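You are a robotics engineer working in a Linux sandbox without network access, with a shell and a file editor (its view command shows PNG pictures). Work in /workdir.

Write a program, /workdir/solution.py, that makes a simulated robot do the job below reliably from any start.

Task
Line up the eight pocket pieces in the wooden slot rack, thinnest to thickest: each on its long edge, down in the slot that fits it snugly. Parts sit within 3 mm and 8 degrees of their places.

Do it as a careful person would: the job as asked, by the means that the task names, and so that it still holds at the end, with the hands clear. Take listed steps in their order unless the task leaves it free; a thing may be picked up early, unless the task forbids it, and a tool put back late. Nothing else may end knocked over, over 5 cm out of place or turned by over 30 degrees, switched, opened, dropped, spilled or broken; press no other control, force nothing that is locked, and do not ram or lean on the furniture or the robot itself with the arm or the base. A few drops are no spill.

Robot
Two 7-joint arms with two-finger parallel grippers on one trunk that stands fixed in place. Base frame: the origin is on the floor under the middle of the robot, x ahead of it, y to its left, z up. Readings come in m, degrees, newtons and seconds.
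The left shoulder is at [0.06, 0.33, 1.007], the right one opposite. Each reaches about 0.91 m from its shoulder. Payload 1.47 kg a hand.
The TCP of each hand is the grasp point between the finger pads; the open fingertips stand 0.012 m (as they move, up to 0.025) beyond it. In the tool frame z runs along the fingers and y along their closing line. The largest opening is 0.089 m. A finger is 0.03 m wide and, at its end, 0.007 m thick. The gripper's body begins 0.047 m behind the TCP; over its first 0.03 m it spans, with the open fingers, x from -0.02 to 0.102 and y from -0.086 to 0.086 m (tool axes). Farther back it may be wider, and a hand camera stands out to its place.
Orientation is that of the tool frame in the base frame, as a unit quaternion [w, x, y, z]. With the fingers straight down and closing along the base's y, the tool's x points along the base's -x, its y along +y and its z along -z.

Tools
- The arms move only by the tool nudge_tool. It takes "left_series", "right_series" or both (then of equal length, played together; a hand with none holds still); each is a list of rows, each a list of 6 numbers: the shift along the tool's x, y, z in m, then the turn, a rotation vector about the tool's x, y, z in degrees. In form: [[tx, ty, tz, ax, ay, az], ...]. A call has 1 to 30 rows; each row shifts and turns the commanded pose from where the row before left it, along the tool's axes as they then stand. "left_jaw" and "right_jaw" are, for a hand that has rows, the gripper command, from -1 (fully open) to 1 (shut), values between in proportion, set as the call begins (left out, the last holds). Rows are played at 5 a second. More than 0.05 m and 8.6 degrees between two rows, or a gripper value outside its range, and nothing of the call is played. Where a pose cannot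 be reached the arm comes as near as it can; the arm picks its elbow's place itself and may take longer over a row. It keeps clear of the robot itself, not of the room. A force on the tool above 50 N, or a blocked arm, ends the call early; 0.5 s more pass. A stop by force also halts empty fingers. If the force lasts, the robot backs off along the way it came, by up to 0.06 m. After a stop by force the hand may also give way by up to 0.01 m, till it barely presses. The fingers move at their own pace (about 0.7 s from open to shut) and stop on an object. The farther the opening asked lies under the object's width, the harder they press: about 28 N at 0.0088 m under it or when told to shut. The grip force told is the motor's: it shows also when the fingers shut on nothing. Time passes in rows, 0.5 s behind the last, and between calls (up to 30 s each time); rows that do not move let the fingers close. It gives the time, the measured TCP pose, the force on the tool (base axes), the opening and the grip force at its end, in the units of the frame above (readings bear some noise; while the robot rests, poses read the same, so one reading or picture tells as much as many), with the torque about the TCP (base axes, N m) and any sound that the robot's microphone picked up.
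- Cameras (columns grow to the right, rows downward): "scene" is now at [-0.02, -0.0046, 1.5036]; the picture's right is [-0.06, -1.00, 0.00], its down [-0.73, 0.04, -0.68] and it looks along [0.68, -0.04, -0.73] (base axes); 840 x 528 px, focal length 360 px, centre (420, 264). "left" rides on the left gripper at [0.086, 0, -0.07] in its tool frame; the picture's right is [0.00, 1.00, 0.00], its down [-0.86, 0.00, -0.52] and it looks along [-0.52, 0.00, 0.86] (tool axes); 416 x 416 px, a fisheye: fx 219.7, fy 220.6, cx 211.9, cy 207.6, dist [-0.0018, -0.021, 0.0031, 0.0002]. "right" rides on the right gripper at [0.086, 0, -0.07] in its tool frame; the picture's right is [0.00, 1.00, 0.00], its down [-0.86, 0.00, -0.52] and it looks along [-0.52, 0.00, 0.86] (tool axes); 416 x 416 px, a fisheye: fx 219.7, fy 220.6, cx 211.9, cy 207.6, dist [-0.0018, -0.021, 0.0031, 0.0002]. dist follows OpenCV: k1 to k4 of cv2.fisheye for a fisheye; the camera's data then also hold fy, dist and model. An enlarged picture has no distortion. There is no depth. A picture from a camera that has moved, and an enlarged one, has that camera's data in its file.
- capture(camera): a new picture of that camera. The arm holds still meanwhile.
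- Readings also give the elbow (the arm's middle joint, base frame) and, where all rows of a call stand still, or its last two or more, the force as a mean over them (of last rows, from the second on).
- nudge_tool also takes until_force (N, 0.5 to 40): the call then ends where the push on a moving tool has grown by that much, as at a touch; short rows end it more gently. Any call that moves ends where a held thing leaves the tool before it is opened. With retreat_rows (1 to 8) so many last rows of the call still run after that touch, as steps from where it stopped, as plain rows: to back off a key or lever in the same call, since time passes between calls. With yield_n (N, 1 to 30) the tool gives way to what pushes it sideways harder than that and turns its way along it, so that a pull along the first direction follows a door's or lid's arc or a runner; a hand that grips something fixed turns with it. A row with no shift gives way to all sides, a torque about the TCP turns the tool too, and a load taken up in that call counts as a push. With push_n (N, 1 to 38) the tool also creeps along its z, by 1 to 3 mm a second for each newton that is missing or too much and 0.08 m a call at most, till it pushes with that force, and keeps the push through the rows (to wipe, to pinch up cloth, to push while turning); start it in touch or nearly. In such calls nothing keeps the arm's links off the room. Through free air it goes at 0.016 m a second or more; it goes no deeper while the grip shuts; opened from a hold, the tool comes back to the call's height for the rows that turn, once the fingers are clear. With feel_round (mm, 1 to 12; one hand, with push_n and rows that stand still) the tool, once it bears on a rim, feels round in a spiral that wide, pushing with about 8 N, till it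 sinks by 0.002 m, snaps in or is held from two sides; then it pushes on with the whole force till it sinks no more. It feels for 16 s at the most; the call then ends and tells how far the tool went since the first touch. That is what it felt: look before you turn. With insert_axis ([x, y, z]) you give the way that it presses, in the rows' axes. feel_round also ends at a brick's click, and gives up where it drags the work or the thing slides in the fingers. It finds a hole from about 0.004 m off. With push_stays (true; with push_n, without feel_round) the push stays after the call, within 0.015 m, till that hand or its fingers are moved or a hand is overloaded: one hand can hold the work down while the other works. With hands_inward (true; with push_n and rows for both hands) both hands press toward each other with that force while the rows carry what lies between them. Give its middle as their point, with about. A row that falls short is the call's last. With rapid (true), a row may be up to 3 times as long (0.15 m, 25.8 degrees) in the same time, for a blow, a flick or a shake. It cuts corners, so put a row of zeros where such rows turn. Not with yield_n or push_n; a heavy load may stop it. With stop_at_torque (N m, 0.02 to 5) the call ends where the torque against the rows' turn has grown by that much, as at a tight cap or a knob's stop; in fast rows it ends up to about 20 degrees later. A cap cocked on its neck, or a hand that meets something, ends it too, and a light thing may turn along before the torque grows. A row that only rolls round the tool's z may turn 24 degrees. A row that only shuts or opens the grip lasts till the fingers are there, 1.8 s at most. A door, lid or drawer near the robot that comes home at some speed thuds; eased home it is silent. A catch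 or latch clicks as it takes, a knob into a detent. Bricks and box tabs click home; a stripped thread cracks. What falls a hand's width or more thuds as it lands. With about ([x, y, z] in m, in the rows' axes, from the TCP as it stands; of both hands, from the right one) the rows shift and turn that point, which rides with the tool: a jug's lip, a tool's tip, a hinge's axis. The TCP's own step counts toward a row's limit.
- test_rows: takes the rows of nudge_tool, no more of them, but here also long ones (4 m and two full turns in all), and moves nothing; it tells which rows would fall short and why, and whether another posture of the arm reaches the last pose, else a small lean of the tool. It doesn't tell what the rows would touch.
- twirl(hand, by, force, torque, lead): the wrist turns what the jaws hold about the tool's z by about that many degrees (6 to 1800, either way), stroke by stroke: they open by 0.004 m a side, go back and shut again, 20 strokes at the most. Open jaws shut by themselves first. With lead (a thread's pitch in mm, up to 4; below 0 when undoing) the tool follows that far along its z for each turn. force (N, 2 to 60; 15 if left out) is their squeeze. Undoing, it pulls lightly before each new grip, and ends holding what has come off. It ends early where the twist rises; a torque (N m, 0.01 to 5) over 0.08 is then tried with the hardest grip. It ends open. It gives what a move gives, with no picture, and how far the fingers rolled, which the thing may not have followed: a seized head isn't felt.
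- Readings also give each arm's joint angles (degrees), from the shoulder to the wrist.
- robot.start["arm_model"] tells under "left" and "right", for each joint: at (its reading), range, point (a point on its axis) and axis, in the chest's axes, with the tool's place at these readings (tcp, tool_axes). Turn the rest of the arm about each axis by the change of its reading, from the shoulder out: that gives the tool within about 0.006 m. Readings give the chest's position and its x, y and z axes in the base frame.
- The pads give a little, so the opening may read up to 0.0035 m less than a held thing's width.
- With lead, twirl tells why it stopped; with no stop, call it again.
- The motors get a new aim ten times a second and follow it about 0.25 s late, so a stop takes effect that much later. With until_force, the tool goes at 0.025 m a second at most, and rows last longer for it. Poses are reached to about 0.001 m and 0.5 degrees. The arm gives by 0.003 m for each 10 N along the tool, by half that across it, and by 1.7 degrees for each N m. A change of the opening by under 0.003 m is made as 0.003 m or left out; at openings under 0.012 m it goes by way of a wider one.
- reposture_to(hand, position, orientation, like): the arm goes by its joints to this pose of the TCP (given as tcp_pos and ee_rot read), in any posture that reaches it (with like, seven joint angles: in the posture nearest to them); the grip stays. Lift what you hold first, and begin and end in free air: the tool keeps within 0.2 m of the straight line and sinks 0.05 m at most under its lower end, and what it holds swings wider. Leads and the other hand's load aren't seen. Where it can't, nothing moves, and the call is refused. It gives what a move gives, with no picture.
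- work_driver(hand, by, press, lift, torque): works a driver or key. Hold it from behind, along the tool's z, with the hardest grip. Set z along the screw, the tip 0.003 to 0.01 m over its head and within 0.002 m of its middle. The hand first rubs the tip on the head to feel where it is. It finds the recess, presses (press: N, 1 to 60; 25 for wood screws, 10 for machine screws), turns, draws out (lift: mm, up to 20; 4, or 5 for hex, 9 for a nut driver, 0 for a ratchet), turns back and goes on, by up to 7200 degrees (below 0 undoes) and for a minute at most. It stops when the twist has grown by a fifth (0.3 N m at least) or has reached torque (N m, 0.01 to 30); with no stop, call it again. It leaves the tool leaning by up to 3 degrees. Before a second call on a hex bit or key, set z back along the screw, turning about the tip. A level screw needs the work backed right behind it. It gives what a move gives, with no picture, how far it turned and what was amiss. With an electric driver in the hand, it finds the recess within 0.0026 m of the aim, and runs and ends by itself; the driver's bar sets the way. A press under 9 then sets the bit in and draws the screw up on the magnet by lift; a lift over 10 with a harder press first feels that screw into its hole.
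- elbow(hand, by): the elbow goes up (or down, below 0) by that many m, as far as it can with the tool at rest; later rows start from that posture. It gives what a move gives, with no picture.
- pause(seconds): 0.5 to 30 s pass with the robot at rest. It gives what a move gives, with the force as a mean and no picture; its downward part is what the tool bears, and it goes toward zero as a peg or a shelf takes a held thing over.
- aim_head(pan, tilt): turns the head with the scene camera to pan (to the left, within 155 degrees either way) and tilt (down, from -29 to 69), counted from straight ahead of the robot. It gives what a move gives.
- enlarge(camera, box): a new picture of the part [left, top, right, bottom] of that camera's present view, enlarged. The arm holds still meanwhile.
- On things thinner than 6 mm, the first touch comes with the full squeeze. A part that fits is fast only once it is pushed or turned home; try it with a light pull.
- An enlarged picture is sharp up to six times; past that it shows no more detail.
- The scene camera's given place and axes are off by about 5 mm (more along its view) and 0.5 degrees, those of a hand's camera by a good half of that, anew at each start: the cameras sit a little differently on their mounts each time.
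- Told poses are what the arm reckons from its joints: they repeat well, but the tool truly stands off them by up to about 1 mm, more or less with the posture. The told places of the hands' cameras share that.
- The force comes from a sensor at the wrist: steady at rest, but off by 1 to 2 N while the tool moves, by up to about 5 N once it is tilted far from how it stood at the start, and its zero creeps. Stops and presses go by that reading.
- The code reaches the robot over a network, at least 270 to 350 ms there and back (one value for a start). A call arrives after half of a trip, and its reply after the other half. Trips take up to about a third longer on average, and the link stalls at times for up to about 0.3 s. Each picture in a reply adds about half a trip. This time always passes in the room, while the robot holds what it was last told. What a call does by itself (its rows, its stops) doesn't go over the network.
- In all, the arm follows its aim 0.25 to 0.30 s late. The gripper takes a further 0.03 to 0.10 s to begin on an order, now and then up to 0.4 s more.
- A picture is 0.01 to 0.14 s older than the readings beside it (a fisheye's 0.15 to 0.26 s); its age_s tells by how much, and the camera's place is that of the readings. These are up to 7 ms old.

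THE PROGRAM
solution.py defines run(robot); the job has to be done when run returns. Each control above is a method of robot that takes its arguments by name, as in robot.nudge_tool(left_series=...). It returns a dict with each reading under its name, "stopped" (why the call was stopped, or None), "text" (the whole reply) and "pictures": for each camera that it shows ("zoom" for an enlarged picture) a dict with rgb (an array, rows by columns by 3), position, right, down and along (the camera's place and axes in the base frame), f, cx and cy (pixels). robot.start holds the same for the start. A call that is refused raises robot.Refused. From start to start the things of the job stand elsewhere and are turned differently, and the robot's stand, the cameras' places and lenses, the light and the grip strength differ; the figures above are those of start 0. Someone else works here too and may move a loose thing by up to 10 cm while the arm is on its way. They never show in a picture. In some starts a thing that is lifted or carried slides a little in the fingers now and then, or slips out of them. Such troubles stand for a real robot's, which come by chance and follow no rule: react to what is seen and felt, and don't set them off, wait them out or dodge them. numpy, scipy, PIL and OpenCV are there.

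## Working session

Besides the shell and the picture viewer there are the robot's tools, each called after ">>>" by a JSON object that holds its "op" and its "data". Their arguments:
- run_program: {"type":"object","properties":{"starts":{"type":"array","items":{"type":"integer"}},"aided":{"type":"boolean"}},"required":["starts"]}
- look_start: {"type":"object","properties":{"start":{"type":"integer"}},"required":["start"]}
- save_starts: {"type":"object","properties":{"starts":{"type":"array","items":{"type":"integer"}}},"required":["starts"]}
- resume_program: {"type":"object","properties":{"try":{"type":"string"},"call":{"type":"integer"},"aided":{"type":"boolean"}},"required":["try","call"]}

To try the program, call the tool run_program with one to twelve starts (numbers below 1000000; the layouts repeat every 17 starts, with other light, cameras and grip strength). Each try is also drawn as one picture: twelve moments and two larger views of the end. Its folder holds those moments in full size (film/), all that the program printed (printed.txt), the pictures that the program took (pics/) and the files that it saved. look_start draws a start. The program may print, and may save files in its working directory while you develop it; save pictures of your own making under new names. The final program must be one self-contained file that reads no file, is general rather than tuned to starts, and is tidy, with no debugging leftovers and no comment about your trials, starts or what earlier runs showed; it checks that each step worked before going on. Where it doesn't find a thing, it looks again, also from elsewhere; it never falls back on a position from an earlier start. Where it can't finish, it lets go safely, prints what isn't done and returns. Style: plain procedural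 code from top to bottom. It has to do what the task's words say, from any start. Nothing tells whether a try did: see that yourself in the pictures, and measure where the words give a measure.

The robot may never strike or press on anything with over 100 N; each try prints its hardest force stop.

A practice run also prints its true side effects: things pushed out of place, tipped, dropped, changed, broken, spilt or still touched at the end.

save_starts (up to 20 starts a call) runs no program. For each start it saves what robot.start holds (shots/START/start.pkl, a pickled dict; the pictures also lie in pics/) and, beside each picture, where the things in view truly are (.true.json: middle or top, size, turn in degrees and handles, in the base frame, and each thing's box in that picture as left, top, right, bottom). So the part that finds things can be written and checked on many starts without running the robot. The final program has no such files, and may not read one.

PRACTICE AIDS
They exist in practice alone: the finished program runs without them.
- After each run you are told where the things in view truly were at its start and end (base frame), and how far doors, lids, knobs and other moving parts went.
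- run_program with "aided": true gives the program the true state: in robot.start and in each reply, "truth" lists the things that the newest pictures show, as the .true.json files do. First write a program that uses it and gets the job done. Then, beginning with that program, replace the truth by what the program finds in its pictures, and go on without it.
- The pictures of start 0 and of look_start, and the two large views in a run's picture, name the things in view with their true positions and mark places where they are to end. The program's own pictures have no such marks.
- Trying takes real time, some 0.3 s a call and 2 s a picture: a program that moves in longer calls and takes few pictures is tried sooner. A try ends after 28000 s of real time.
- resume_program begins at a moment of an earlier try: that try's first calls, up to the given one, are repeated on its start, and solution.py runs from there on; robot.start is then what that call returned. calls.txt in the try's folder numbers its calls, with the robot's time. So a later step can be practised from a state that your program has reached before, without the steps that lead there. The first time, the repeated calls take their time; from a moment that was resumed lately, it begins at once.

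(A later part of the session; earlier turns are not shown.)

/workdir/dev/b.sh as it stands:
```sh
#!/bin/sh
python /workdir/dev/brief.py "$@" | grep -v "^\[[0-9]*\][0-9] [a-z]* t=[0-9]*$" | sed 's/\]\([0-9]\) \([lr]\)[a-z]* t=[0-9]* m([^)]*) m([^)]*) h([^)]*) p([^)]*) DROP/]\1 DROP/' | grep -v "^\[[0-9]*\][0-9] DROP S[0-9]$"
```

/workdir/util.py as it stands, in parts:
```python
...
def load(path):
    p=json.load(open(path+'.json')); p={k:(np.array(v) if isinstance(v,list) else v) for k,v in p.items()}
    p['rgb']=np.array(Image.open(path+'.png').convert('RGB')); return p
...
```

>>> {"op": "run_program", "data": {"starts": [100,101,102,103,104,105,106,107,108,109,110,111]}}

```text
start 100: the program ran to its end; ended at 677 s after 281 calls; force stops 0; side effects: none; picture: runs/018_start100/film.png
truly, at the start (base frame, m): slot rack middle [0.739, 0.041, 0.775], turned -86.0 degrees; bottle opener middle [0.638, -0.327, 0.781], turned -81.0 degrees; key finder middle [0.744, 0.402, 0.783], turned -86.0 degrees; keyring light middle [0.726, -0.236, 0.781], turned 83.0 degrees; pocket loupe middle [0.671, 0.297, 0.783], turned -70.0 degrees; pocket compass middle [0.655, 0.386, 0.784], turned 104.0 degrees; pill case middle [0.728, -0.326, 0.782], turned -98.0 degrees; pocket tape measure middle [0.636, -0.237, 0.785], turned -86.0 degrees; pocket level middle [0.76, 0.313, 0.781], turned -84.0 degrees; line-up parts board middle [0.682, -0.281, 0.764], turned -89.0 degrees
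truly, at the end (base frame, m): slot rack middle [0.739, 0.041, 0.775], turned -86.0 degrees; bottle opener middle [0.632, -0.129, 0.773], turned -90.0 degrees; key finder middle [0.74, 0.149, 0.793], turned -86.0 degrees; keyring light middle [0.741, 0.114, 0.791], turned 94.0 degrees; pocket loupe middle [0.745, 0.077, 0.793], turned -86.0 degrees; pocket compass middle [0.748, 0.038, 0.794], turned 94.0 degrees; pill case middle [0.75, -0.003, 0.792], turned -86.0 degrees; pocket tape measure middle [0.754, -0.046, 0.795], turned -86.0 degrees; pocket level middle [0.757, -0.091, 0.791], turned -86.0 degrees
truly, parts that move: carabiner gate turns from 0 (shut) to 32 (open) degrees: -0 at the start, -0 to -0 on the way, -0 at the end; orange pen thumb slider slides from 0 (shut) to 8 (open) mm: 0 at the start, 0 to 0 on the way, 0 at the end; lifting lever turns from 0 (shut) to 38 (open) degrees: -0 at the start, -0 to -0 on the way, -0 at the end; gauge plunger slides from 0 (shut) to 30 (open) mm: -0 at the start, -0 to -0 on the way, -0 at the end; tare key slides from 0 (shut) to 2 (open) mm: -0 at the start, -0 to -0 on the way, -0 at the end; scale power key slides from 0 (shut) to 2 (open) mm: -0 at the start, -0 to -0 on the way, -0 at the end; fob light button slides from 0 (shut) to 2 (open) mm: -0 at the start, -0 to -0 on the way, -0 at the end
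Not in its slot: bottle opener

start 101: the program ran to its end; ended at 284 s after 151 calls; force stops 0; side effects: none; picture: runs/018_start101/film.png
truly, at the start (base frame, m): slot rack middle [0.694, -0.071, 0.778], turned 74.0 degrees; bottle opener middle [0.662, -0.385, 0.781], turned -81.0 degrees; key finder middle [0.735, 0.357, 0.783], turned -93.0 degrees; keyring light middle [0.75, -0.293, 0.781], turned 83.0 degrees; pocket loupe middle [0.651, 0.262, 0.783], turned -77.0 degrees; pocket compass middle [0.646, 0.352, 0.784], turned 97.0 degrees; pill case middle [0.752, -0.383, 0.782], turned -98.0 degrees; pocket tape measure middle [0.66, -0.295, 0.785], turned -86.0 degrees; pocket level middle [0.741, 0.267, 0.781], turned -91.0 degrees
truly, at the end (base frame, m): slot rack middle [0.694, -0.071, 0.778], turned 74.0 degrees; bottle opener middle [0.649, -0.204, 0.796], turned -105.0 degrees; key finder middle [0.658, -0.172, 0.798], turned -105.0 degrees; keyring light middle [0.667, -0.138, 0.796], turned 75.0 degrees; pocket loupe middle [0.678, -0.102, 0.796], turned -105.0 degrees; pocket compass middle [0.687, -0.065, 0.797], turned 75.0 degrees; pill case middle [0.698, -0.025, 0.795], turned -106.0 degrees; pocket tape measure middle [0.71, 0.016, 0.796], turned -106.0 degrees; pocket level middle [0.722, 0.059, 0.792], turned -105.0 degrees
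truly, parts that move: carabiner gate turns from 0 (shut) to 32 (open) degrees: -0 at the start, -0 to -0 on the way, -0 at the end; orange pen thumb slider slides from 0 (shut) to 8 (open) mm: 0 at the start, 0 to 0 on the way, 0 at the end; tare key slides from 0 (shut) to 2 (open) mm: -0 at the start, -0 to -0 on the way, -0 at the end; caliper slider slides from 0 (shut) to 150 (open) mm: -0 at the start, -0 to -0 on the way, -0 at the end; lifting lever turns from 0 (shut) to 38 (open) degrees: -0 at the start, -0 to -0 on the way, -0 at the end; gauge plunger slides from 0 (shut) to 30 (open) mm: -0 at the start, -0 to -0 on the way, -0 at the end
All eight pieces stand in their slots.

start 102: the program ran to its end; ended at 474 s after 224 calls; force stops 0; side effects: none; picture: runs/018_start102/film.png
truly, at the start (base frame, m): slot rack middle [0.663, 0.053, 0.778], turned -81.0 degrees; bottle opener middle [0.646, -0.308, 0.781], turned -83.0 degrees; key finder middle [0.749, 0.365, 0.783], turned -94.0 degrees; keyring light middle [0.738, -0.221, 0.781], turned 81.0 degrees; pocket loupe middle [0.661, 0.272, 0.783], turned -78.0 degrees; pocket compass middle [0.659, 0.362, 0.784], turned 96.0 degrees; pill case middle [0.736, -0.311, 0.782], turned -100.0 degrees; pocket tape measure middle [0.648, -0.218, 0.785], turned -88.0 degrees; pocket level middle [0.751, 0.275, 0.781], turned -92.0 degrees
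truly, at the end (base frame, m): slot rack middle [0.663, 0.053, 0.778], turned -81.0 degrees; bottle opener middle [0.651, 0.192, 0.796], turned -81.0 degrees; key finder middle [0.656, 0.16, 0.798], turned -81.0 degrees; keyring light middle [0.661, 0.125, 0.796], turned 98.0 degrees; pocket loupe middle [0.666, 0.089, 0.797], turned -81.0 degrees; pocket compass middle [0.673, 0.05, 0.797], turned 99.0 degrees; pill case middle [0.678, 0.009, 0.795], turned -82.0 degrees; pocket tape measure middle [0.684, -0.033, 0.796], turned -81.0 degrees; pocket level middle [0.691, -0.078, 0.792], turned -81.0 degrees
truly, parts that move: lifting lever turns from 0 (shut) to 38 (open) degrees: -0 at the start, -0 to -0 on the way, -0 at the end; gauge plunger slides from 0 (shut) to 30 (open) mm: -0 at the start, -0 to -0 on the way, -0 at the end; tare key slides from 0 (shut) to 2 (open) mm: -0 at the start, -0 to -0 on the way, -0 at the end; scale power key slides from 0 (shut) to 2 (open) mm: -0 at the start, -0 to -0 on the way, -0 at the end; carabiner gate turns from 0 (shut) to 32 (open) degrees: -0 at the start, -0 to -0 on the way, -0 at the end; orange pen thumb slider slides from 0 (shut) to 8 (open) mm: 0 at the start, 0 to 0 on the way, 0 at the end
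All eight pieces stand in their slots.

start 103: the program ran to its end; ended at 263 s after 147 calls; force stops 0; side effects: none; picture: runs/018_start103/film.png
truly, at the start (base frame, m): slot rack middle [0.542, -0.04, 0.778], turned 77.0 degrees; bottle opener middle [0.498, -0.355, 0.781], turned -81.0 degrees; key finder middle [0.603, 0.317, 0.783], turned -107.0 degrees; keyring light middle [0.585, -0.262, 0.781], turned 83.0 degrees; pocket loupe middle [0.497, 0.246, 0.783], turned -91.0 degrees; pocket compass middle [0.515, 0.334, 0.784], turned 83.0 degrees; pill case middle [0.588, -0.352, 0.782], turned -98.0 degrees; pocket tape measure middle [0.495, -0.265, 0.785], turned -86.0 degrees; pocket level middle [0.586, 0.229, 0.781], turned -105.0 degrees; line-up parts board middle [0.541, -0.308, 0.764], turned -89.0 degrees; line-up parts board middle [0.55, 0.281, 0.764], turned -101.0 degrees; steel carabiner middle [0.719, -0.379, 0.767], turned -82.0 degrees
truly, at the end (base frame, m): slot rack middle [0.542, -0.04, 0.778], turned 77.0 degrees; bottle opener middle [0.502, -0.174, 0.796], turned -104.0 degrees; key finder middle [0.509, -0.141, 0.798], turned -103.0 degrees; keyring light middle [0.517, -0.107, 0.796], turned 77.0 degrees; pocket loupe middle [0.527, -0.072, 0.796], turned -103.0 degrees; pocket compass middle [0.535, -0.034, 0.797], turned 77.0 degrees; pill case middle [0.544, 0.006, 0.795], turned -103.0 degrees; pocket tape measure middle [0.554, 0.047, 0.796], turned -103.0 degrees; pocket level middle [0.565, 0.092, 0.792], turned -103.0 degrees; line-up parts board middle [0.541, -0.308, 0.764], turned -89.0 degrees; capsule cap middle [0.72, -0.447, 0.802], turned -90.0 degrees; yellow fob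 light middle [0.717, -0.489, 0.768], turned -29.0 degrees; fob light button middle [0.726, -0.494, 0.773], slid to -0.0 (shut 0.0, open 0.002); pill capsule middle [0.72, -0.447, 0.782], turned -90.0 degrees; digital caliper middle [0.732, 0.641, 0.763], turned -88.0 degrees; line-up parts board middle [0.55, 0.281, 0.764], turned -101.0 degrees
truly, parts that move: caliper slider slides from 0 (shut) to 150 (open) mm: -0 at the start, -0 to -0 on the way, -0 at the end; fob light button slides from 0 (shut) to 2 (open) mm: -0 at the start, -0 to -0 on the way, -0 at the end; carabiner gate turns from 0 (shut) to 32 (open) degrees: -0 at the start, -0 to -0 on the way, -0 at the end; orange pen thumb slider slides from 0 (shut) to 8 (open) mm: 0 at the start, 0 to 0 on the way, 0 at the end; tare key slides from 0 (shut) to 2 (open) mm: -0 at the start, -0 to -0 on the way, -0 at the end; scale power key slides from 0 (shut) to 2 (open) mm: -0 at the start, -0 to -0 on the way, -0 at the end; lifting lever turns from 0 (shut) to 38 (open) degrees: -0 at the start, -0 to -0 on the way, -0 at the end
All eight pieces stand in their slots.

start 104: the program ran to its end; ended at 356 s after 169 calls; force stops 0; side effects: none; picture: runs/018_start104/film.png
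truly, at the start (base frame, m): slot rack middle [0.531, 0.006, 0.775], turned 109.0 degrees; bottle opener middle [0.517, -0.373, 0.781], turned -75.0 degrees; key finder middle [0.594, 0.378, 0.783], turned -103.0 degrees; keyring light middle [0.595, -0.273, 0.781], turned 89.0 degrees; pocket loupe middle [0.494, 0.299, 0.783], turned -87.0 degrees; pocket compass middle [0.504, 0.389, 0.784], turned 87.0 degrees; pill case middle [0.606, -0.362, 0.782], turned -92.0 degrees; pocket tape measure middle [0.506, -0.283, 0.785], turned -80.0 degrees; pocket level middle [0.583, 0.289, 0.781], turned -101.0 degrees; line-up parts board middle [0.544, 0.339, 0.764], turned -97.0 degrees; pocket scale middle [0.772, 0.398, 0.769], turned -93.0 degrees; line-up parts board middle [0.556, -0.323, 0.764], turned -83.0 degrees
truly, at the end (base frame, m): slot rack middle [0.53, 0.007, 0.775], turned 109.0 degrees; bottle opener middle [0.568, -0.129, 0.791], turned -71.0 degrees; key finder middle [0.556, -0.097, 0.793], turned -70.0 degrees; keyring light middle [0.545, -0.064, 0.791], turned 109.0 degrees; pocket loupe middle [0.533, -0.029, 0.793], turned -71.0 degrees; pocket compass middle [0.521, 0.008, 0.794], turned 109.0 degrees; pill case middle [0.508, 0.047, 0.792], turned -71.0 degrees; pocket tape measure middle [0.494, 0.087, 0.795], turned -71.0 degrees; pocket level middle [0.479, 0.13, 0.791], turned -71.0 degrees; line-up parts board middle [0.544, 0.339, 0.764], turned -97.0 degrees; line-up parts board middle [0.556, -0.323, 0.764], turned -83.0 degrees; capsule cap middle [0.72, -0.447, 0.802], turned -90.0 degrees; yellow fob light middle [0.717, -0.489, 0.768], turned -29.0 degrees; fob light button middle [0.726, -0.494, 0.773], slid to -0.0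 (shut 0.0, open 0.002); pill capsule middle [0.72, -0.447, 0.782], turned -90.0 degrees; digital caliper middle [0.732, 0.641, 0.763], turned -88.0 degrees
truly, parts that move: caliper slider slides from 0 (shut) to 150 (open) mm: -0 at the start, -0 to -0 on the way, -0 at the end; fob light button slides from 0 (shut) to 2 (open) mm: -0 at the start, -0 to -0 on the way, -0 at the end; carabiner gate turns from 0 (shut) to 32 (open) degrees: -0 at the start, -0 to -0 on the way, -0 at the end; lifting lever turns from 0 (shut) to 38 (open) degrees: -0 at the start, -0 to -0 on the way, -0 at the end; tare key slides from 0 (shut) to 2 (open) mm: -0 at the start, -0 to -0 on the way, -0 at the end; gauge plunger slides from 0 (shut) to 30 (open) mm: -0 at the start, -0 to -0 on the way, -0 at the end; orange pen thumb slider slides from 0 (shut) to 8 (open) mm: 0 at the start, 0 to 0 on the way, 0 at the end
All eight pieces stand in their slots.

start 105: the program ran to its end; ended at 366 s after 178 calls; force stops 0; side effects: none; picture: runs/018_start105/film.png
truly, at the start (base frame, m): slot rack middle [0.6, 0.103, 0.775], turned -93.0 degrees; bottle opener middle [0.506, -0.234, 0.781], turned -81.0 degrees; key finder middle [0.606, 0.492, 0.783], turned -97.0 degrees; keyring light middle [0.595, -0.142, 0.781], turned 83.0 degrees; pocket loupe middle [0.514, 0.404, 0.783], turned -81.0 degrees; pocket compass middle [0.516, 0.494, 0.784], turned 93.0 degrees; pill case middle [0.596, -0.232, 0.782], turned -98.0 degrees; pocket tape measure middle [0.505, -0.144, 0.785], turned -86.0 degrees; pocket level middle [0.604, 0.402, 0.781], turned -95.0 degrees; line-up parts board middle [0.551, -0.188, 0.764], turned -89.0 degrees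; line-up parts board middle [0.56, 0.448, 0.764], turned -91.0 degrees
truly, at the end (base frame, m): slot rack middle [0.6, 0.103, 0.775], turned -93.0 degrees; bottle opener middle [0.615, 0.243, 0.791], turned -93.0 degrees; key finder middle [0.614, 0.21, 0.793], turned -93.0 degrees; keyring light middle [0.612, 0.175, 0.791], turned 87.0 degrees; pocket loupe middle [0.611, 0.138, 0.793], turned -93.0 degrees; pocket compass middle [0.608, 0.099, 0.794], turned 87.0 degrees; pill case middle [0.605, 0.058, 0.792], turned -93.0 degrees; pocket tape measure middle [0.603, 0.016, 0.795], turned -93.0 degrees; pocket level middle [0.602, -0.029, 0.791], turned -93.0 degrees; line-up parts board middle [0.56, 0.448, 0.764], turned -91.0 degrees; scale power key middle [0.73, 0.534, 0.777], slid to -0.0 (shut 0.0, open 0.002); tare key middle [0.726, 0.466, 0.777], slid to -0.0 (shut 0.0, open 0.002); test pad middle [0.762, -0.518, 0.764], turned -93.0 degrees
truly, parts that move: scale power key slides from 0 (shut) to 2 (open) mm: -0 at the start, -0 to -0 on the way, -0 at the end; tare key slides from 0 (shut) to 2 (open) mm: -0 at the start, -0 to -0 on the way, -0 at the end; carabiner gate turns from 0 (shut) to 32 (open) degrees: -0 at the start, -0 to -0 on the way, -0 at the end; lifting lever turns from 0 (shut) to 38 (open) degrees: -0 at the start, -0 to -0 on the way, -0 at the end; gauge plunger slides from 0 (shut) to 30 (open) mm: -0 at the start, -0 to -0 on the way, -0 at the end; fob light button slides from 0 (shut) to 2 (open) mm: -0 at the start, -0 to -0 on the way, -0 at the end
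All eight pieces stand in their slots.

start 106: the program ran to its end; ended at 327 s after 166 calls; force stops 0; side effects: none; picture: runs/018_start106/film.png
truly, at the start (base frame, m): slot rack middle [0.661, 0.037, 0.775], turned -93.0 degrees; bottle opener middle [0.565, -0.295, 0.781], turned -82.0 degrees; key finder middle [0.654, 0.394, 0.783], turned -99.0 degrees; keyring light middle [0.655, -0.205, 0.781], turned 82.0 degrees; pocket loupe middle [0.559, 0.309, 0.783], turned -83.0 degrees; pocket compass middle [0.564, 0.399, 0.784], turned 91.0 degrees; pill case middle [0.655, -0.295, 0.782], turned -99.0 degrees; pocket tape measure middle [0.565, -0.205, 0.785], turned -87.0 degrees; pocket level middle [0.649, 0.304, 0.781], turned -97.0 degrees; line-up parts board middle [0.607, 0.351, 0.764], turned -93.0 degrees; line-up parts board middle [0.61, -0.25, 0.764], turned -90.0 degrees
truly, at the end (base frame, m): slot rack middle [0.661, 0.037, 0.775], turned -93.0 degrees; bottle opener middle [0.676, 0.177, 0.791], turned -93.0 degrees; key finder middle [0.674, 0.144, 0.793], turned -93.0 degrees; keyring light middle [0.672, 0.109, 0.791], turned 88.0 degrees; pocket loupe middle [0.669, 0.072, 0.793], turned -93.0 degrees; pocket compass middle [0.668, 0.033, 0.794], turned 87.0 degrees; pill case middle [0.667, -0.008, 0.792], turned -93.0 degrees; pocket tape measure middle [0.665, -0.052, 0.795], turned -93.0 degrees; pocket level middle [0.661, -0.096, 0.791], turned -93.0 degrees; line-up parts board middle [0.607, 0.351, 0.764], turned -93.0 degrees
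truly, parts that move: carabiner gate turns from 0 (shut) to 32 (open) degrees: -0 at the start, -0 to -0 on the way, -0 at the end; orange pen thumb slider slides from 0 (shut) to 8 (open) mm: 0 at the start, 0 to 0 on the way, 0 at the end; lifting lever turns from 0 (shut) to 38 (open) degrees: -0 at the start, -0 to -0 on the way, -0 at the end; tare key slides from 0 (shut) to 2 (open) mm: -0 at the start, -0 to -0 on the way, -0 at the end; scale power key slides from 0 (shut) to 2 (open) mm: -0 at the start, -0 to -0 on the way, -0 at the end; fob light button slides from 0 (shut) to 2 (open) mm: -0 at the start, -0 to -0 on the way, -0 at the end; white pen thumb slider slides from 0 (shut) to 8 (open) mm: 0 at the start, 0 to 0 on the way, 0 at the end
All eight pieces stand in their slots.

start 107: the program ran to its end; ended at 346 s after 174 calls; force stops 0; side effects: none; picture: runs/018_start107/film.png
truly, at the start (base frame, m): slot rack middle [0.697, 0.026, 0.778], turned -96.0 degrees; bottle opener middle [0.64, -0.289, 0.781], turned -82.0 degrees; key finder middle [0.762, 0.427, 0.783], turned -95.0 degrees; keyring light middle [0.729, -0.198, 0.781], turned 82.0 degrees; pocket loupe middle [0.673, 0.336, 0.783], turned -79.0 degrees; pocket compass middle [0.672, 0.426, 0.784], turned 95.0 degrees; pill case middle [0.73, -0.288, 0.782], turned -99.0 degrees; pocket tape measure middle [0.639, -0.199, 0.785], turned -87.0 degrees; pocket level middle [0.763, 0.337, 0.781], turned -93.0 degrees
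truly, at the end (base frame, m): slot rack middle [0.697, 0.026, 0.778], turned -96.0 degrees; bottle opener middle [0.719, 0.165, 0.791], turned -96.0 degrees; key finder middle [0.715, 0.132, 0.794], turned -96.0 degrees; keyring light middle [0.713, 0.097, 0.793], turned 84.0 degrees; pocket loupe middle [0.709, 0.06, 0.795], turned -96.0 degrees; pocket compass middle [0.706, 0.021, 0.797], turned 84.0 degrees; pill case middle [0.7, -0.02, 0.796], turned -95.0 degrees; pocket tape measure middle [0.697, -0.063, 0.799], turned -96.0 degrees; pocket level middle [0.692, -0.107, 0.797], turned -96.0 degrees
truly, parts that move: carabiner gate turns from 0 (shut) to 32 (open) degrees: -0 at the start, -0 to -0 on the way, -0 at the end; orange pen thumb slider slides from 0 (shut) to 8 (open) mm: 0 at the start, 0 to 0 on the way, 0 at the end; lifting lever turns from 0 (shut) to 38 (open) degrees: -0 at the start, -0 to -0 on the way, -0 at the end; tare key slides from 0 (shut) to 2 (open) mm: -0 at the start, -0 to -0 on the way, -0 at the end; scale power key slides from 0 (shut) to 2 (open) mm: -0 at the start, -0 to -0 on the way, -0 at the end
All eight pieces stand in their slots.

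start 108: the program ran to its end; ended at 305 s after 156 calls; force stops 0; side effects: none; picture: runs/018_start108/film.png
truly, at the start (base frame, m): slot rack middle [0.659, 0.087, 0.775], turned -89.0 degrees; bottle opener middle [0.546, -0.286, 0.781], turned -90.0 degrees; key finder middle [0.654, 0.43, 0.783], turned -103.0 degrees; keyring light middle [0.648, -0.21, 0.781], turned 74.0 degrees; pocket loupe middle [0.554, 0.352, 0.783], turned -87.0 degrees; pocket compass middle [0.565, 0.441, 0.784], turned 87.0 degrees; pill case middle [0.635, -0.299, 0.782], turned -107.0 degrees; pocket tape measure middle [0.559, -0.197, 0.785], turned -95.0 degrees; pocket level middle [0.643, 0.341, 0.781], turned -101.0 degrees; line-up parts board middle [0.604, 0.391, 0.764], turned -97.0 degrees; line-up parts board middle [0.597, -0.248, 0.764], turned -98.0 degrees
truly, at the end (base frame, m): slot rack middle [0.659, 0.087, 0.775], turned -89.0 degrees; bottle opener middle [0.665, 0.227, 0.791], turned -89.0 degrees; key finder middle [0.666, 0.194, 0.793], turned -89.0 degrees; keyring light middle [0.666, 0.16, 0.791], turned 91.0 degrees; pocket loupe middle [0.666, 0.122, 0.793], turned -89.0 degrees; pocket compass middle [0.667, 0.083, 0.794], turned 92.0 degrees; pill case middle [0.669, 0.043, 0.792], turned -89.0 degrees; pocket tape measure middle [0.67, 0.0, 0.795], turned -89.0 degrees; pocket level middle [0.671, -0.046, 0.791], turned -89.0 degrees; line-up parts board middle [0.604, 0.391, 0.764], turned -97.0 degrees
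truly, parts that move: carabiner gate turns from 0 (shut) to 32 (open) degrees: -0 at the start, -0 to -0 on the way, -0 at the end; lifting lever turns from 0 (shut) to 38 (open) degrees: -0 at the start, -0 to -0 on the way, -0 at the end; gauge plunger slides from 0 (shut) to 30 (open) mm: -0 at the start, -0 to -0 on the way, -0 at the end; tare key slides from 0 (shut) to 2 (open) mm: -0 at the start, -0 to -0 on the way, -0 at the end; scale power key slides from 0 (shut) to 2 (open) mm: -0 at the start, -0 to -0 on the way, -0 at the end; orange pen thumb slider slides from 0 (shut) to 8 (open) mm: 0 at the start, 0 to 0 on the way, 0 at the end; white pen thumb slider slides from 0 (shut) to 8 (open) mm: 0 at the start, 0 to 0 on the way, 0 at the end
All eight pieces stand in their slots.

start 109: the program ran to its end; ended at 638 s after 269 calls; force stops 0; side effects: none; picture: runs/018_start109/film.png
truly, at the start (base frame, m): slot rack middle [0.584, -0.007, 0.778], turned 107.0 degrees; bottle opener middle [0.559, -0.411, 0.781], turned -87.0 degrees; key finder middle [0.668, 0.31, 0.783], turned -94.0 degrees; keyring light middle [0.657, -0.329, 0.781], turned 77.0 degrees; pocket loupe middle [0.581, 0.217, 0.783], turned -78.0 degrees; pocket compass middle [0.578, 0.307, 0.784], turned 96.0 degrees; pill case middle [0.649, -0.419, 0.782], turned -104.0 degrees; pocket tape measure middle [0.568, -0.321, 0.785], turned -92.0 degrees; pocket level middle [0.671, 0.22, 0.781], turned -92.0 degrees; line-up parts board middle [0.625, 0.264, 0.764], turned -88.0 degrees
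truly, at the end (base frame, m): slot rack middle [0.584, -0.007, 0.778], turned 107.0 degrees; bottle opener middle [0.559, -0.411, 0.781], turned -88.0 degrees; key finder middle [0.607, -0.112, 0.794], turned -73.0 degrees; keyring light middle [0.596, -0.079, 0.793], turned 107.0 degrees; pocket loupe middle [0.586, -0.043, 0.795], turned -73.0 degrees; pocket compass middle [0.575, -0.005, 0.797], turned 107.0 degrees; pill case middle [0.563, 0.033, 0.796], turned -73.0 degrees; pocket tape measure middle [0.55, 0.075, 0.799], turned -73.0 degrees; pocket level middle [0.537, 0.118, 0.797], turned -73.0 degrees; line-up parts board middle [0.608, -0.37, 0.764], turned -95.0 degrees; capsule cap middle [0.77, -0.497, 0.802], turned -90.0 degrees
truly, parts that move: lifting lever turns from 0 (shut) to 38 (open) degrees: -0 at the start, -0 to -0 on the way, -0 at the end; tare key slides from 0 (shut) to 2 (open) mm: -0 at the start, -0 to -0 on the way, -0 at the end; scale power key slides from 0 (shut) to 2 (open) mm: -0 at the start, -0 to -0 on the way, -0 at the end; carabiner gate turns from 0 (shut) to 32 (open) degrees: -0 at the start, -0 to -0 on the way, -0 at the end; orange pen thumb slider slides from 0 (shut) to 8 (open) mm: 0 at the start, 0 to 0 on the way, 0 at the end; gauge plunger slides from 0 (shut) to 30 (open) mm: -0 at the start, -0 to -0 on the way, -0 at the end
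Not in its slot: bottle opener

start 110: the program ran to its end; ended at 396 s after 187 calls; force stops 0; side effects: none; picture: runs/018_start110/film.png
truly, at the start (base frame, m): slot rack middle [0.651, -0.044, 0.775], turned -63.0 degrees; bottle opener middle [0.607, -0.42, 0.781], turned -81.0 degrees; key finder middle [0.711, 0.309, 0.783], turned -103.0 degrees; keyring light middle [0.694, -0.327, 0.781], turned 83.0 degrees; pocket loupe middle [0.611, 0.23, 0.783], turned -87.0 degrees; pocket compass middle [0.621, 0.32, 0.784], turned 87.0 degrees; pill case middle [0.697, -0.417, 0.782], turned -98.0 degrees; pocket tape measure middle [0.605, -0.33, 0.785], turned -86.0 degrees; pocket level middle [0.7, 0.22, 0.781], turned -101.0 degrees; line-up parts board middle [0.661, 0.27, 0.764], turned -97.0 degrees
truly, at the end (base frame, m): slot rack middle [0.651, -0.044, 0.775], turned -63.0 degrees; bottle opener middle [0.594, 0.084, 0.791], turned -62.0 degrees; key finder middle [0.609, 0.055, 0.793], turned -62.0 degrees; keyring light middle [0.625, 0.023, 0.791], turned 117.0 degrees; pocket loupe middle [0.642, -0.01, 0.793], turned -63.0 degrees; pocket compass middle [0.661, -0.043, 0.794], turned 118.0 degrees; pill case middle [0.679, -0.081, 0.792], turned -62.0 degrees; pocket tape measure middle [0.698, -0.119, 0.795], turned -62.0 degrees; pocket level middle [0.72, -0.158, 0.791], turned 118.0 degrees; line-up parts board middle [0.651, -0.374, 0.764], turned -89.0 degrees
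truly, parts that move: carabiner gate turns from 0 (shut) to 32 (open) degrees: -0 at the start, -0 to -0 on the way, -0 at the end; lifting lever turns from 0 (shut) to 38 (open) degrees: -0 at the start, -0 to -0 on the way, -0 at the end; gauge plunger slides from 0 (shut) to 30 (open) mm: -0 at the start, -0 to -0 on the way, -0 at the end; tare key slides from 0 (shut) to 2 (open) mm: -0 at the start, -0 to -0 on the way, -0 at the end; fob light button slides from 0 (shut) to 2 (open) mm: -0 at the start, -0 to -0 on the way, -0 at the end; orange pen thumb slider slides from 0 (shut) to 8 (open) mm: 0 at the start, 0 to 0 on the way, 0 at the end; caliper slider slides from 0 (shut) to 150 (open) mm: -0 at the start, -0 to -0 on the way, -0 at the end
All eight pieces stand in their slots.

start 111: the program ran to its end; ended at 273 s after 146 calls; force stops 0; side effects: none; picture: runs/018_start111/film.png
truly, at the start (base frame, m): slot rack middle [0.58, -0.032, 0.778], turned -103.0 degrees; bottle opener middle [0.549, -0.391, 0.781], turned -81.0 degrees; key finder middle [0.643, 0.286, 0.783], turned -95.0 degrees; keyring light middle [0.637, -0.3, 0.781], turned 83.0 degrees; pocket loupe middle [0.555, 0.194, 0.783], turned -79.0 degrees; pocket compass middle [0.553, 0.284, 0.784], turned 95.0 degrees; pill case middle [0.639, -0.39, 0.782], turned -98.0 degrees; pocket tape measure middle [0.547, -0.301, 0.785], turned -86.0 degrees; pocket level middle [0.645, 0.196, 0.781], turned -93.0 degrees; line-up parts board middle [0.599, 0.24, 0.764], turned -89.0 degrees; pocket scale middle [0.822, 0.348, 0.769], turned -93.0 degrees; line-up parts board middle [0.593, -0.345, 0.764], turned -89.0 degrees; check weight middle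 [0.845, 0.44, 0.772], turned -90.0 degrees; steel setting block middle [0.858, 0.515, 0.765], turned -78.0 degrees
truly, at the end (base frame, m): slot rack middle [0.58, -0.032, 0.778], turned -103.0 degrees; bottle opener middle [0.619, 0.103, 0.796], turned -103.0 degrees; key finder middle [0.61, 0.07, 0.798], turned -103.0 degrees; keyring light middle [0.603, 0.037, 0.796], turned 77.0 degrees; pocket loupe middle [0.594, 0.0, 0.796], turned -103.0 degrees; pocket compass middle [0.586, -0.038, 0.797], turned 77.0 degrees; pill case middle [0.577, -0.078, 0.795], turned -103.0 degrees; pocket tape measure middle [0.569, -0.12, 0.796], turned -103.0 degrees; pocket level middle [0.558, -0.163, 0.792], turned -103.0 degrees; line-up parts board middle [0.593, -0.345, 0.764], turned -89.0 degrees; capsule cap middle [0.77, -0.497, 0.802], turned -90.0 degrees
truly, parts that move: carabiner gate turns from 0 (shut) to 32 (open) degrees: -0 at the start, -0 to -0 on the way, -0 at the end; lifting lever turns from 0 (shut) to 38 (open) degrees: -0 at the start, -0 to -0 on the way, -0 at the end; tare key slides from 0 (shut) to 2 (open) mm: -0 at the start, -0 to -0 on the way, -0 at the end; scale power key slides from 0 (shut) to 2 (open) mm: -0 at the start, -0 to -0 on the way, -0 at the end
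All eight pieces stand in their slots.
```

```bash
cd /workdir; dev/b.sh 018_start100 018_start109 018_start102 | cut -c1-260 | head -90; for s in 101 103 104 105 106 107 108 110 111; do dev/b.sh 018_start$s | cut -c1-260; done
```

```text
== 018_start100
S1 NA left [2.21 2.08 3.7 ] shift [-5.96 11.31 -0. ]
[20]7 left t=49 m(0.96,0.39 759,312,782 u6) m(0.98,0.93 760,312,782 u6) h(0.12 l40 w22 6) p(T -0.4 21.9) d[ 0.71 -0.47 9.9 ] d[ 0.63 -0.27 9.7 ] F[-0.2 0.71 -0.2 ]
[83]0 right t=164 m(0.90,0.54 637,-328,781 u9) m(0.96,0.72 637,-328,781 u9) h(1.72 l0 w8 9) p(T -0.5 8.0) spot 0.2 [ 630. -130. 760.] 0.0 S4
[102]0 left t=203 m(0.60,0.22 748,58,794 f4) m(0.84,-0.05 743,72,803 u4) S4
[111]0 left t=231 m(0.49,0.15 754,88,803 u2) S4
[166]0 left t=353 m(0.95,0.00 631,-130,773 u0) S7
[175]0 left t=372 m(0.75,-0.13 745,81,803 u4) S7
[182]0 left t=392 m(0.75,-0.14 746,82,803 u4) S7
[189]0 left t=410 m(0.46,0.28 779,257,773 u10) NA left [2.3 2. 3.3] ABOVE7
[204]0 left t=449 m(0.38,0.39 583,-153,773 u90) S7
[212]0 left t=473 m(0.45,0.24 800,434,773 u101) S7
[219]0 left t=492 m(0.81,-0.00 863,279,773 u-0) ABOVE7
[233]0 left t=530 m(0.25,0.25 806,189,773 u154) S7
[241]0 left t=553 m(0.29,0.25 812,187,773 u153) S7
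[248]0 left t=575 m(0.77,-0.13 746,81,803 u4) ABOVE7
[262]0 left t=612 m(0.46,0.32 777,257,773 u10) S7
[270]0 left t=633 m(0.46,0.33 777,257,773 u10) S7
== 018_start109
S1 shift [-2.55 -0.43 0. ]
[19]0 left t=48 m(1.00,0.72 668,310,781 u176) m(0.98,0.88 668,311,781 u176) h(0.01 l30 w8 -4) p(T -0.4 10.0) S1
[78]1 right t=166 m(0.84,0.41 560,-411,783 u3) m(0.74,0.39 562,-411,783 u3) h(-0.40 l0 w10 3) p(T -0.5 8.1) S3
[92]0 left t=189 m(0.74,0.02 765,164,764 f0) S3
[160]0 left t=336 m(0.35,0.14 744,367,764 f89) S7
[167]0 left t=347 m(0.44,0.22 737,214,764 f92) S7
[174]0 left t=366 m(0.72,0.15 551,54,797 f17) S7
[181]0 right t=387 m(0.87,-0.02 594,-45,806 u16) ABOVE7
[195]0 right t=424 m(0.33,0.41 487,-28,764 f90) S7
[202]0 left t=444 m(0.32,0.13 735,238,764 f92) S7
[209]0 left t=464 m(0.31,0.25 691,381,764 f2) ABOVE7
[223]0 right t=497 m(0.60,0.04 414,74,773 u146) S7
[230]0 right t=515 m(0.60,0.12 559,58,797 f16) S7
[237]0 right t=538 m(0.70,0.12 553,57,797 f16) ABOVE7
[251]0 right t=577 m(0.31,0.37 487,-5,764 f90) S7
[258]0 right t=596 m(0.31,0.37 488,-5,764 f90) S7
[265]0 left t=617 m(0.43,0.32 752,365,773 u87)
== 018_start102
S1 shift [ 7. -5.74 0. ]
[65]1 left t=132 m(1.00,0.72 749,365,783 u176) m(1.00,0.97 748,365,783 u176) h(-0.24 l10 w10 -4) p(T -0.1 9.9) NA left [29.41 52.52 -0.09]LEFT S3
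[142]6 right t=288 m(1.00,0.42 649,-219,785 u2) m(0.87,0.61 647,-218,785 u2) h(-0.11 l10 w20 2) p(T -0.3 20.1) NA right [ 0.7 -0.2 0.74]LEFT S7
[157]6 right t=315 m(0.86,0.35 635,-47,803 f28) m(0.94,0.94 634,-47,803 f29) h(0.26 l0 w58 -61) p(T -4.4 58.1) spot 0.2 [ 640. -250. 768.] 0.0 S7
[175]6 right t=360 m(1.00,0.53 639,-251,778 f89) m(0.99,0.49 639,-250,778 f89) h(-0.25 l0 w58 -1) p(T -2.9 58.1) pass 0.0581 0.0201 [1. spot 0.2 [690. 270. 768.] 0.0 S7
[201]6 left t=426 m(1.00,0.46 690,271,785 u-0) m(1.00,0.68 689,271,785 u-0) h(-0.07 l20 w20 -0) p(T -0.5 20.1) d[ 0.24 -0.63 0.55] S8
== 018_start101
S1 shift [5.23 0.43 0. ]
[130]0 right t=251 m(0.86,0.59 662,-386,781 u9) m(0.96,0.74 662,-385,781 u9) h(-0.34 l0 w8 9) p(T -0.5 8.0) d[0.5 0.73 1.85] S8
== 018_start103
S1 shift [-12.42 -2.77 0. ]
[127]0 right t=230 m(0.88,0.60 498,-354,781 u10) m(0.98,0.77 499,-355,781 u9) h(-0.31 l0 w8 9) p(T 0.0 8.0) d[ 0.42 -0.36 2.24] S8
== 018_start104
S1 shift [-9.52 -4.48 -0. ]
[19]1 left t=45 m(1.00,0.77 594,380,783 u167) m(1.00,0.95 594,379,783 u167) h(-0.32 l0 w10 -13) p(T 0.4 9.9) d[-0.92 -0.58 7.02] d[-0.28 -0.59 7.02] F[-3.13 1.26 6.92]T/O d[-3.13 1.26 7.12]
[101]5 right t=211 m(0.95,0.57 607,-362,782 u-2) m(0.95,0.77 607,-363,782 u-2) h(-0.35 l0 w18 -2) p(T 0.5 18.0) d[0.64 0.32 7.06] d[0.95 0.31 7.06] F[ 0.38 -0.12 6.96]T/O d[0.22 0.04 7.16]
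[134]0 right t=286 m(0.86,0.59 517,-373,781 u15) m(0.94,0.76 517,-373,781 u15) h(-0.30 l0 w8 15) p(T 0.5 8.1) NA right [ -8.89 -87.41 -0.37]LEFT S7
[149]0 right t=312 m(0.86,0.57 528,-282,781 u17) m(0.98,0.77 528,-281,781 u16) h(-0.20 l0 w8 16) p(T 0.2 8.1) d[ 0.51 -0. 0.23] S8
== 018_start105
S1 shift [-8.76 4.05 -0. ]
[19]7 left t=48 m(0.89,0.38 605,401,779 f174) m(0.94,0.89 604,401,779 f175) h(0.02 l0 w58 85) p(T -2.9 58.0) pass 0.058 0.0268 [-1. spot 0.1 [500. 10. 760.] 0.0 S1
[105]7 left t=230 NA right [-2.3 -1. -3.3] m(0.90,0.42 501,12,774 u90) m(1.00,0.80 501,11,774 u90) h(0.44 l0 w22 -90) p(T 0.5 22.0) d[-0.55 -0.38 11.82] d[ 0.38 -0.91 0.02]
[155]1 left t=328 m(1.00,0.59 607,492,783 u173) m(1.00,0.92 607,492,783 u173) h(-0.46 l0 w10 -7) p(T 0.1 10.0) d[ 0.31 -0.51 -0.2 ] S8
== 018_start106
S1 shift [ 2.5 6.19 -0. ]
[19]7 left t=49 m(0.89,0.62 649,305,782 u173) m(0.54,0.00 663,273,782 u-3) S1
[76]6 right t=163 m(1.00,0.50 565,-205,785 u3) m(0.96,0.65 565,-204,785 u3) h(-0.19 l0 w20 3) p(T 0.6 20.0) d[ 1.24 1.29 12.71] d[ 1.09 0.28 12.51] F[ 0.57 -1.27 0.81]
[145]1 left t=291 m(1.00,0.64 653,395,783 u171) m(1.00,0.90 653,395,783 u171) h(-0.35 l0 w10 -9) p(T 0.2 9.9) d[ 0.35 -0.21 -0.55] S8
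== 018_start107
S1 shift [ 4.64 -5.11 0. ]
[137]0 right t=267 m(0.73,0.42 632,-290,781 u9) m(0.92,0.56 640,-290,781 u8) h(1.75 l0 w8 8) p(T 0.1 8.0) spot 1.2 [ 650. -210. 768.] -59.9 S7
[154]0 left t=297 m(0.84,0.37 650,-208,781 u120) m(0.94,0.71 650,-208,781 u120) h(0.91 l40 w8 -60) p(T -0.6 8.0) d[ 0.14 -0.28 -0.41] S8
== 018_start108
S1 shift [-5.47 -0.12 -0. ]
[82]0 right t=163 m(0.87,0.52 546,-285,781 u-1) m(0.97,0.89 546,-285,781 u-0) h(0.12 l40 w8 -0) p(T 0.8 8.0) d[ 0.25 0.75 12.6 ] d[-0.25 0.86 12.6 ] F[-0.11 -1.54 0.6 ]
[136]6 right t=269 m(0.99,0.48 559,-196,785 u175) m(0.86,0.55 558,-196,785 u175) h(-0.07 l10 w20 -5) p(T -0.5 20.1) d[ 0.41 -0.53 -0.24] S8
== 018_start110
S1 NA right [ 3.7 -3.74 2.2 ] shift [-5.25 -0.41 -0. ]
[20]7 left t=51 m(0.84,0.39 700,219,782 u170) m(0.93,0.56 700,220,782 u169) h(1.83 l0 w22 -11) p(T -0.1 0.0) S1
[94]7 left t=202 m(0.98,0.34 691,285,782 u172) m(0.80,0.61 692,283,782 u168) h(2.11 l0 w58 78) p(T -2.7 58.9) spot 1.3 [690. 100. 760.] -59.9 S4
[162]7 right t=348 m(0.97,0.52 690,98,774 u33) m(0.93,0.90 690,97,774 u33) h(0.46 l20 w22 33) p(T -0.8 22.1) d[ 0.24 0.2 -0.32] S8
== 018_start111
S1 shift [-12.48 6.85 0. ]
[126]6 right t=238 m(1.00,0.41 547,-301,785 u4) m(0.97,0.48 547,-300,785 u4) h(-0.28 l0 w20 4) p(T -0.6 20.0) d[ 0.93 -0.07 0.95] S8
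```

```bash
cd /workdir; grep -n "sight 0\|SURVEY" runs/018_start100/notes.txt | cut -c1-200 | head -24; grep -n "sight [01]\|SURVEY" runs/018_start109/notes.txt | cut -c1-200 | head -24; ls runs/018_start100/pics | tr '\n' ' ' | cut -c1-2500
```

```text
3:[7]   sight 0 2.03[753 393] 1.90[ 642 -338] 1.83[761 393]
11:[7] SURVEY False seated [] {0: ([642, -338, 781], 'up'), 1: ([751, 390, 783], 'up'), 2: ([731, -248, 782], 'up'), 3: ([680, 287, 783], 'up'), 4: ([662, 373, 784], 'up'), 5: ([732, -337, 782], 'up')
73:[102]   sight 0 2.12[749  58] 2.02[755  58] 1.99[ 639 -130]
77:[102] SURVEY False seated [7, 4, 3, 1] {0: ([749, 58, 794], 'flat'), 2: ([725, -236, 782], 'up'), 5: ([726, -327, 782], 'up'), 6: ([634, -237, 785], 'up')}
87:[111]   sight 0 2.42[749  58] 2.31[755  58] 1.90[748  58]
91:[111] SURVEY False seated [7, 4, 3, 1] {0: ([749, 58, 794], 'flat'), 2: ([725, -236, 782], 'up'), 5: ([726, -327, 782], 'up'), 6: ([634, -237, 785], 'up')}
100:[118]   sight 0 2.41[749  58] 2.27[757  58] 1.90[749  58]
104:[118] SURVEY False seated [7, 4, 3, 1] {0: ([631, -128, 773], 'up'), 2: ([725, -236, 782], 'up'), 5: ([726, -327, 782], 'up'), 6: ([634, -237, 785], 'up')}
145:[175]   sight 0 2.27[747  97] 1.99[765  60] 1.99[ 631 -130]
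146:[175] SURVEY False seated [7, 4, 3, 1, 2, 5, 6] {0: ([747, 97, 794], 'flat')}
158:[182]   sight 0 2.57[747  97] 1.98[765  60] 1.90[747  97]
159:[182] SURVEY False seated [7, 4, 3, 1, 2, 5, 6] {0: ([747, 97, 794], 'flat')}
171:[189]   sight 0 2.56[747  97] 1.98[765  60] 1.90[747  97]
172:[189] SURVEY False seated [7, 4, 3, 1, 2, 5, 6] {0: ([804, 258, 773], 'up')}
186:[204]   sight 0 1.90[804 258] 1.83[ 585 -150] 1.47[769 252]
187:[204] SURVEY True seated [7, 4, 3, 1, 2, 5, 6] {0: ([585, -150, 773], 'up')}
199:[212]   sight 0 2.27[747  97] 2.02[755  58] 1.90[ 585 -150]
200:[212] SURVEY False seated [7, 4, 3, 1, 2, 5, 6] {0: ([811, 445, 764], 'flat')}
212:[219]   sight 0 2.27[747  97] 1.99[765  60] 1.90[811 445]
213:[219] SURVEY False seated [7, 4, 3, 1, 2, 5, 6] {0: ([841, 308, 764], 'flat')}
226:[233]   sight 0 1.90[841 308] 1.81[ 585 -150] 1.46[820 269]
227:[233] SURVEY True seated [7, 4, 3, 1, 2, 5, 6] {0: ([839, 206, 764], 'flat')}
239:[241]   sight 0 2.26[747  97] 1.98[765  60] 1.90[839 206]
240:[241] SURVEY False seated [7, 4, 3, 1, 2, 5, 6] {0: ([839, 206, 764], 'flat')}
3:[7]   sight 0 2.16[672 313] 1.92[678 313] 1.55[739 364]
4:[7]   sight 1 2.33[670 311] 2.32[668 311] 1.93[ 557 -407]
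11:[7] SURVEY False seated [] {0: ([672, 313, 781], 'up'), 1: ([557, -407, 783], 'up'), 2: ([655, -328, 782], 'up'), 3: ([577, 217, 783], 'up'), 4: ([579, 308, 784], 'up'), 5: ([646, -417, 783], 'up')
26:[33]   sight 0 2.49[668 313] 2.14[676 313] 1.90[668 311]
27:[33]   sight 1 2.29[666 311] 2.27[ 555 -407] 2.21[668 312]
34:[33] SURVEY False seated [] {0: ([668, 313, 781], 'up'), 1: ([555, -407, 783], 'up'), 2: ([653, -328, 782], 'up'), 3: ([578, 211, 783], 'up'), 4: ([575, 308, 784], 'up'), 5: ([644, -417, 783], 'up'
72:[92]   sight 0 2.13[676 313] 1.90[668 313] 1.56[744 172]
73:[92]   sight 1 2.28[666 311] 2.21[668 312] 1.90[ 562 -411]
77:[92] SURVEY False seated [6, 5, 2] {0: ([744, 172, 773], 'up'), 1: ([666, 311, 783], 'up'), 3: ([578, 211, 783], 'up'), 4: ([575, 308, 784], 'up'), 7: ([667, 222, 782], 'up')}
85:[99]   sight 0 1.90[744 172] 1.86[744 172] 1.84[676 313]
86:[99]   sight 1 2.58[666 311] 2.51[668 312] 1.90[666 311]
90:[99] SURVEY False seated [6, 5, 2] {0: ([735, 345, 764], 'flat'), 1: ([666, 311, 783], 'up'), 3: ([578, 211, 783], 'up'), 4: ([575, 308, 784], 'up'), 7: ([667, 222, 782], 'up')}
139:[167]   sight 0 1.91[735 345] 1.90[735 345] 1.52[739 211]
140:[167] SURVEY False seated [6, 5, 2, 1, 3, 4, 7] {0: ([739, 211, 764], 'flat')}
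152:[174]   sight 0 1.90[739 211] 1.82[739 211] 1.61[735 345]
153:[174] SURVEY False seated [6, 5, 2, 1, 3, 4, 7] {0: ([583, 59, 794], 'flat')}
165:[181]   sight 0 1.90[583  59] 1.81[583  59] 1.60[735 345]
166:[181] SURVEY False seated [6, 5, 2, 1, 3, 4, 7] {0: ([598, -17, 803], 'up')}
179:[195]   sight 0 1.90[486 -22] 1.90[598 -17] 1.88[486   7]
180:[195] SURVEY True seated [6, 5, 2, 1, 3, 4, 7] {0: ([486, -22, 773], 'up')}
192:[202]   sight 0 1.90[486 -22] 1.61[735 345] 1.52[739 211]
193:[202] SURVEY False seated [6, 5, 2, 1, 3, 4, 7] {0: ([732, 269, 773], 'up')}
205:[209]   sight 0 1.90[732 269] 1.73[732 269] 1.60[735 345]
206:[209] SURVEY False seated [6, 5, 2, 1, 3, 4, 7] {0: ([690, 373, 773], 'up')}
000_left.json 000_left.png 000_right.json 000_right.png 000_scene.json 000_scene.png 002_scene.json 002_scene.png 006_zoom.json 006_zoom.png 007_zoom.json 007_zoom.png 008_zoom.json 008_zoom.png 011_zoom.json 011_zoom.png 013_zoom.json 013_zoom.png 020_zoom.json 020_zoom.png 022_zoom.json 022_zoom.png 025_left.json 025_left.png 027_zoom.json 027_zoom.png 030_zoom.json 030_zoom.png 038_zoom.json 038_zoom.png 047_zoom.json 047_zoom.png 049_zoom.json 049_zoom.png 052_zoom.json 052_zoom.png 060_zoom.json 060_zoom.png 067_zoom.json 067_zoom.png 070_zoom.json 070_zoom.png 072_zoom.json 072_zoom.png 079_zoom.json 079_zoom.png 085_zoom.json 085_zoom.png 088_zoom.json 088_zoom.png 090_zoom.json 090_zoom.png 097_zoom.json 097_zoom.png 103_zoom.json 103_zoom.png 108_zoom.json 108_zoom.png 110_zoom.json 110_zoom.png 123_zoom.json 123_zoom.png 124_zoom.json 124_zoom.png 125_zoom.json 125_zoom.png 128_zoom.json 128_zoom.png 130_zoom.json 130_zoom.png 134_zoom.json 134_zoom.png 135_zoom.json 135_zoom.png 136_zoom.json 136_zoom.png 139_zoom.json 139_zoom.png 142_zoom.json 142_zoom.png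 143_zoom.json 143_zoom.png 144_zoom.json 144_zoom.png 147_zoom.json 147_zoom.png 149_zoom.json 149_zoom.png 156_zoom.json 156_zoom.png 164_zoom.json 164_zoom.png 167_zoom.json 167_zoom.png 169_zoom.json 169_zoom.png 175_zoom.json 175_zoom.png 181_zoom.json 181_zoom.png 183_zoom.json 183_zoom.png 185_zoom.json 185_zoom.png 192_zoom.json 192_zoom.png 197_zoom.json 197_zoom.png 202_zoom.json 202_zoom.png 205_zoom.json 205_zoom.png 206_zoom.json 206_zoom.png 207_zoom.json 207_zoom.png 210_zoom.json 210_zoom.png 213_zoom.json 213_zoom.png 214_zoom.json 214_zoom.png 215_zoom.json 215_zoom.png 217_zoom.json 217_zoom.png 221_zoom.json 221_zoom.png 222_zoom.json 222_zoom.png 223_zoom.json 223_zoom.png 225_zoom.json 225_zoom.png 229_zoom.json 229_zoom.png 230_zoom.json 230_zoom.png 231_zoom.json 231_zoom.png 234_zoom.json 234_zoom.png 236_zoom.json 236_zoom.png 239_zoom.json 239_zoom.png 243_zoom.json 243_zoom.png 246_zoom.json 246_zoom.png 247_zoom.json 247_zoom.png 248_zoom.json 248_zoom.png 251_zoom.json 251_zoom.png 254_zoom.json 254_zoom.png 255_zoom.json 255_zoom.png 256_zoom.json 256_zoom.png 258_zoom.json 258_zoom.png 262_zoom.json 262_zoom.png 263_zoom.json 263_zoom.png 264_zoom.json 264_zoom.png 266_zoom.json 266_zoom.png 268_zoom.json 268_zoom.png 271_zoom.json 271_zoom.png 275_zoom.json 275_zoom.png 278_zoom.json 278_zoom.png 279_zoom.json 279_zoom.png 280_zoom.json 280_zoom.png 282_zoom.j
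```

```bash
cd /workdir; grep -n "pics\|zoom" runs/018_start100/calls.txt | head -3; python - <<'E'
import pickle,glob,os
from PIL import Image
import json
def zooms(run):
    L=pickle.load(open(f'runs/{run}/log.pkl','rb'))
    files=sorted(f for f in glob.glob(f'runs/{run}/pics/*.png') if not os.path.basename(f).startswith('000'))
    idx=[i for i,l in enumerate(L) if l['pics'] and l['call'] in('enlarge','capture')]
    return L,files,idx
L,files,idx=zooms('018_start100')
print(len(files),len(idx))
m=dict(zip(idx,files))
for i in idx:
    if 98<=i<=104 or 160<=i<=176: print(i,L[i]['args'],m[i])
L2,files2,idx2=zooms('018_start109')
m2=dict(zip(idx2,files2))
for i in idx2:
    if i<8 or 160<i<168: print(i,L2[i]['args'],m2[i])
E
```

```text
109 109
99 {'camera': 'scene', 'box': [309, 195, 530, 334]} runs/018_start100/pics/123_zoom.png
100 {'camera': 'scene', 'box': [167, 195, 388, 334]} runs/018_start100/pics/124_zoom.png
101 {'camera': 'scene', 'box': [451, 195, 672, 334]} runs/018_start100/pics/125_zoom.png
103 {'camera': 'left', 'box': [175, 136, 321, 283]} runs/018_start100/pics/128_zoom.png
160 {'camera': 'right', 'box': [144, 122, 280, 257]} runs/018_start100/pics/192_zoom.png
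165 {'camera': 'right', 'box': [143, 145, 287, 289]} runs/018_start100/pics/197_zoom.png
169 {'camera': 'left', 'box': [171, 129, 330, 287]} runs/018_start100/pics/202_zoom.png
172 {'camera': 'scene', 'box': [309, 195, 530, 334]} runs/018_start100/pics/205_zoom.png
173 {'camera': 'scene', 'box': [167, 195, 388, 334]} runs/018_start100/pics/206_zoom.png
174 {'camera': 'scene', 'box': [451, 195, 672, 334]} runs/018_start100/pics/207_zoom.png
176 {'camera': 'left', 'box': [176, 139, 319, 281]} runs/018_start100/pics/210_zoom.png
1 {'camera': 'scene'} runs/018_start109/pics/002_scene.png
4 {'camera': 'scene', 'box': [300, 188, 539, 338]} runs/018_start109/pics/006_zoom.png
5 {'camera': 'scene', 'box': [146, 188, 385, 338]} runs/018_start109/pics/007_zoom.png
6 {'camera': 'scene', 'box': [454, 188, 693, 338]} runs/018_start109/pics/008_zoom.png
161 {'camera': 'left', 'box': [195, 148, 314, 267]} runs/018_start109/pics/193_zoom.png
164 {'camera': 'scene', 'box': [300, 188, 539, 338]} runs/018_start109/pics/196_zoom.png
165 {'camera': 'scene', 'box': [146, 188, 385, 338]} runs/018_start109/pics/197_zoom.png
166 {'camera': 'scene', 'box': [454, 188, 693, 338]} runs/018_start109/pics/198_zoom.png
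```

```bash
cd /workdir; cat > dev/mont.py <<'E'
import sys
from PIL import Image
fs=sys.argv[2:]; cols=int(sys.argv[1])
ims=[Image.open(f).convert('RGB') for f in fs]
W=1500//cols
ims=[im.resize((W,int(im.height*W/im.width))) for im in ims]
rows=[ims[i:i+cols] for i in range(0,len(ims),cols)]
out=Image.new('RGB',(W*cols,sum(max(i.height for i in r) for r in rows)))
y=0
for r in rows:
    for k,i in enumerate(r): out.paste(i,(k*W,y))
    y+=max(i.height for i in r)
out.save('/workdir/dev/v.png')
E
python dev/mont.py 2 runs/018_start100/pics/205_zoom.png runs/018_start109/pics/198_zoom.png runs/018_start100/pics/202_zoom.png runs/018_start109/pics/008_zoom.png
```

```text
(no output)
```

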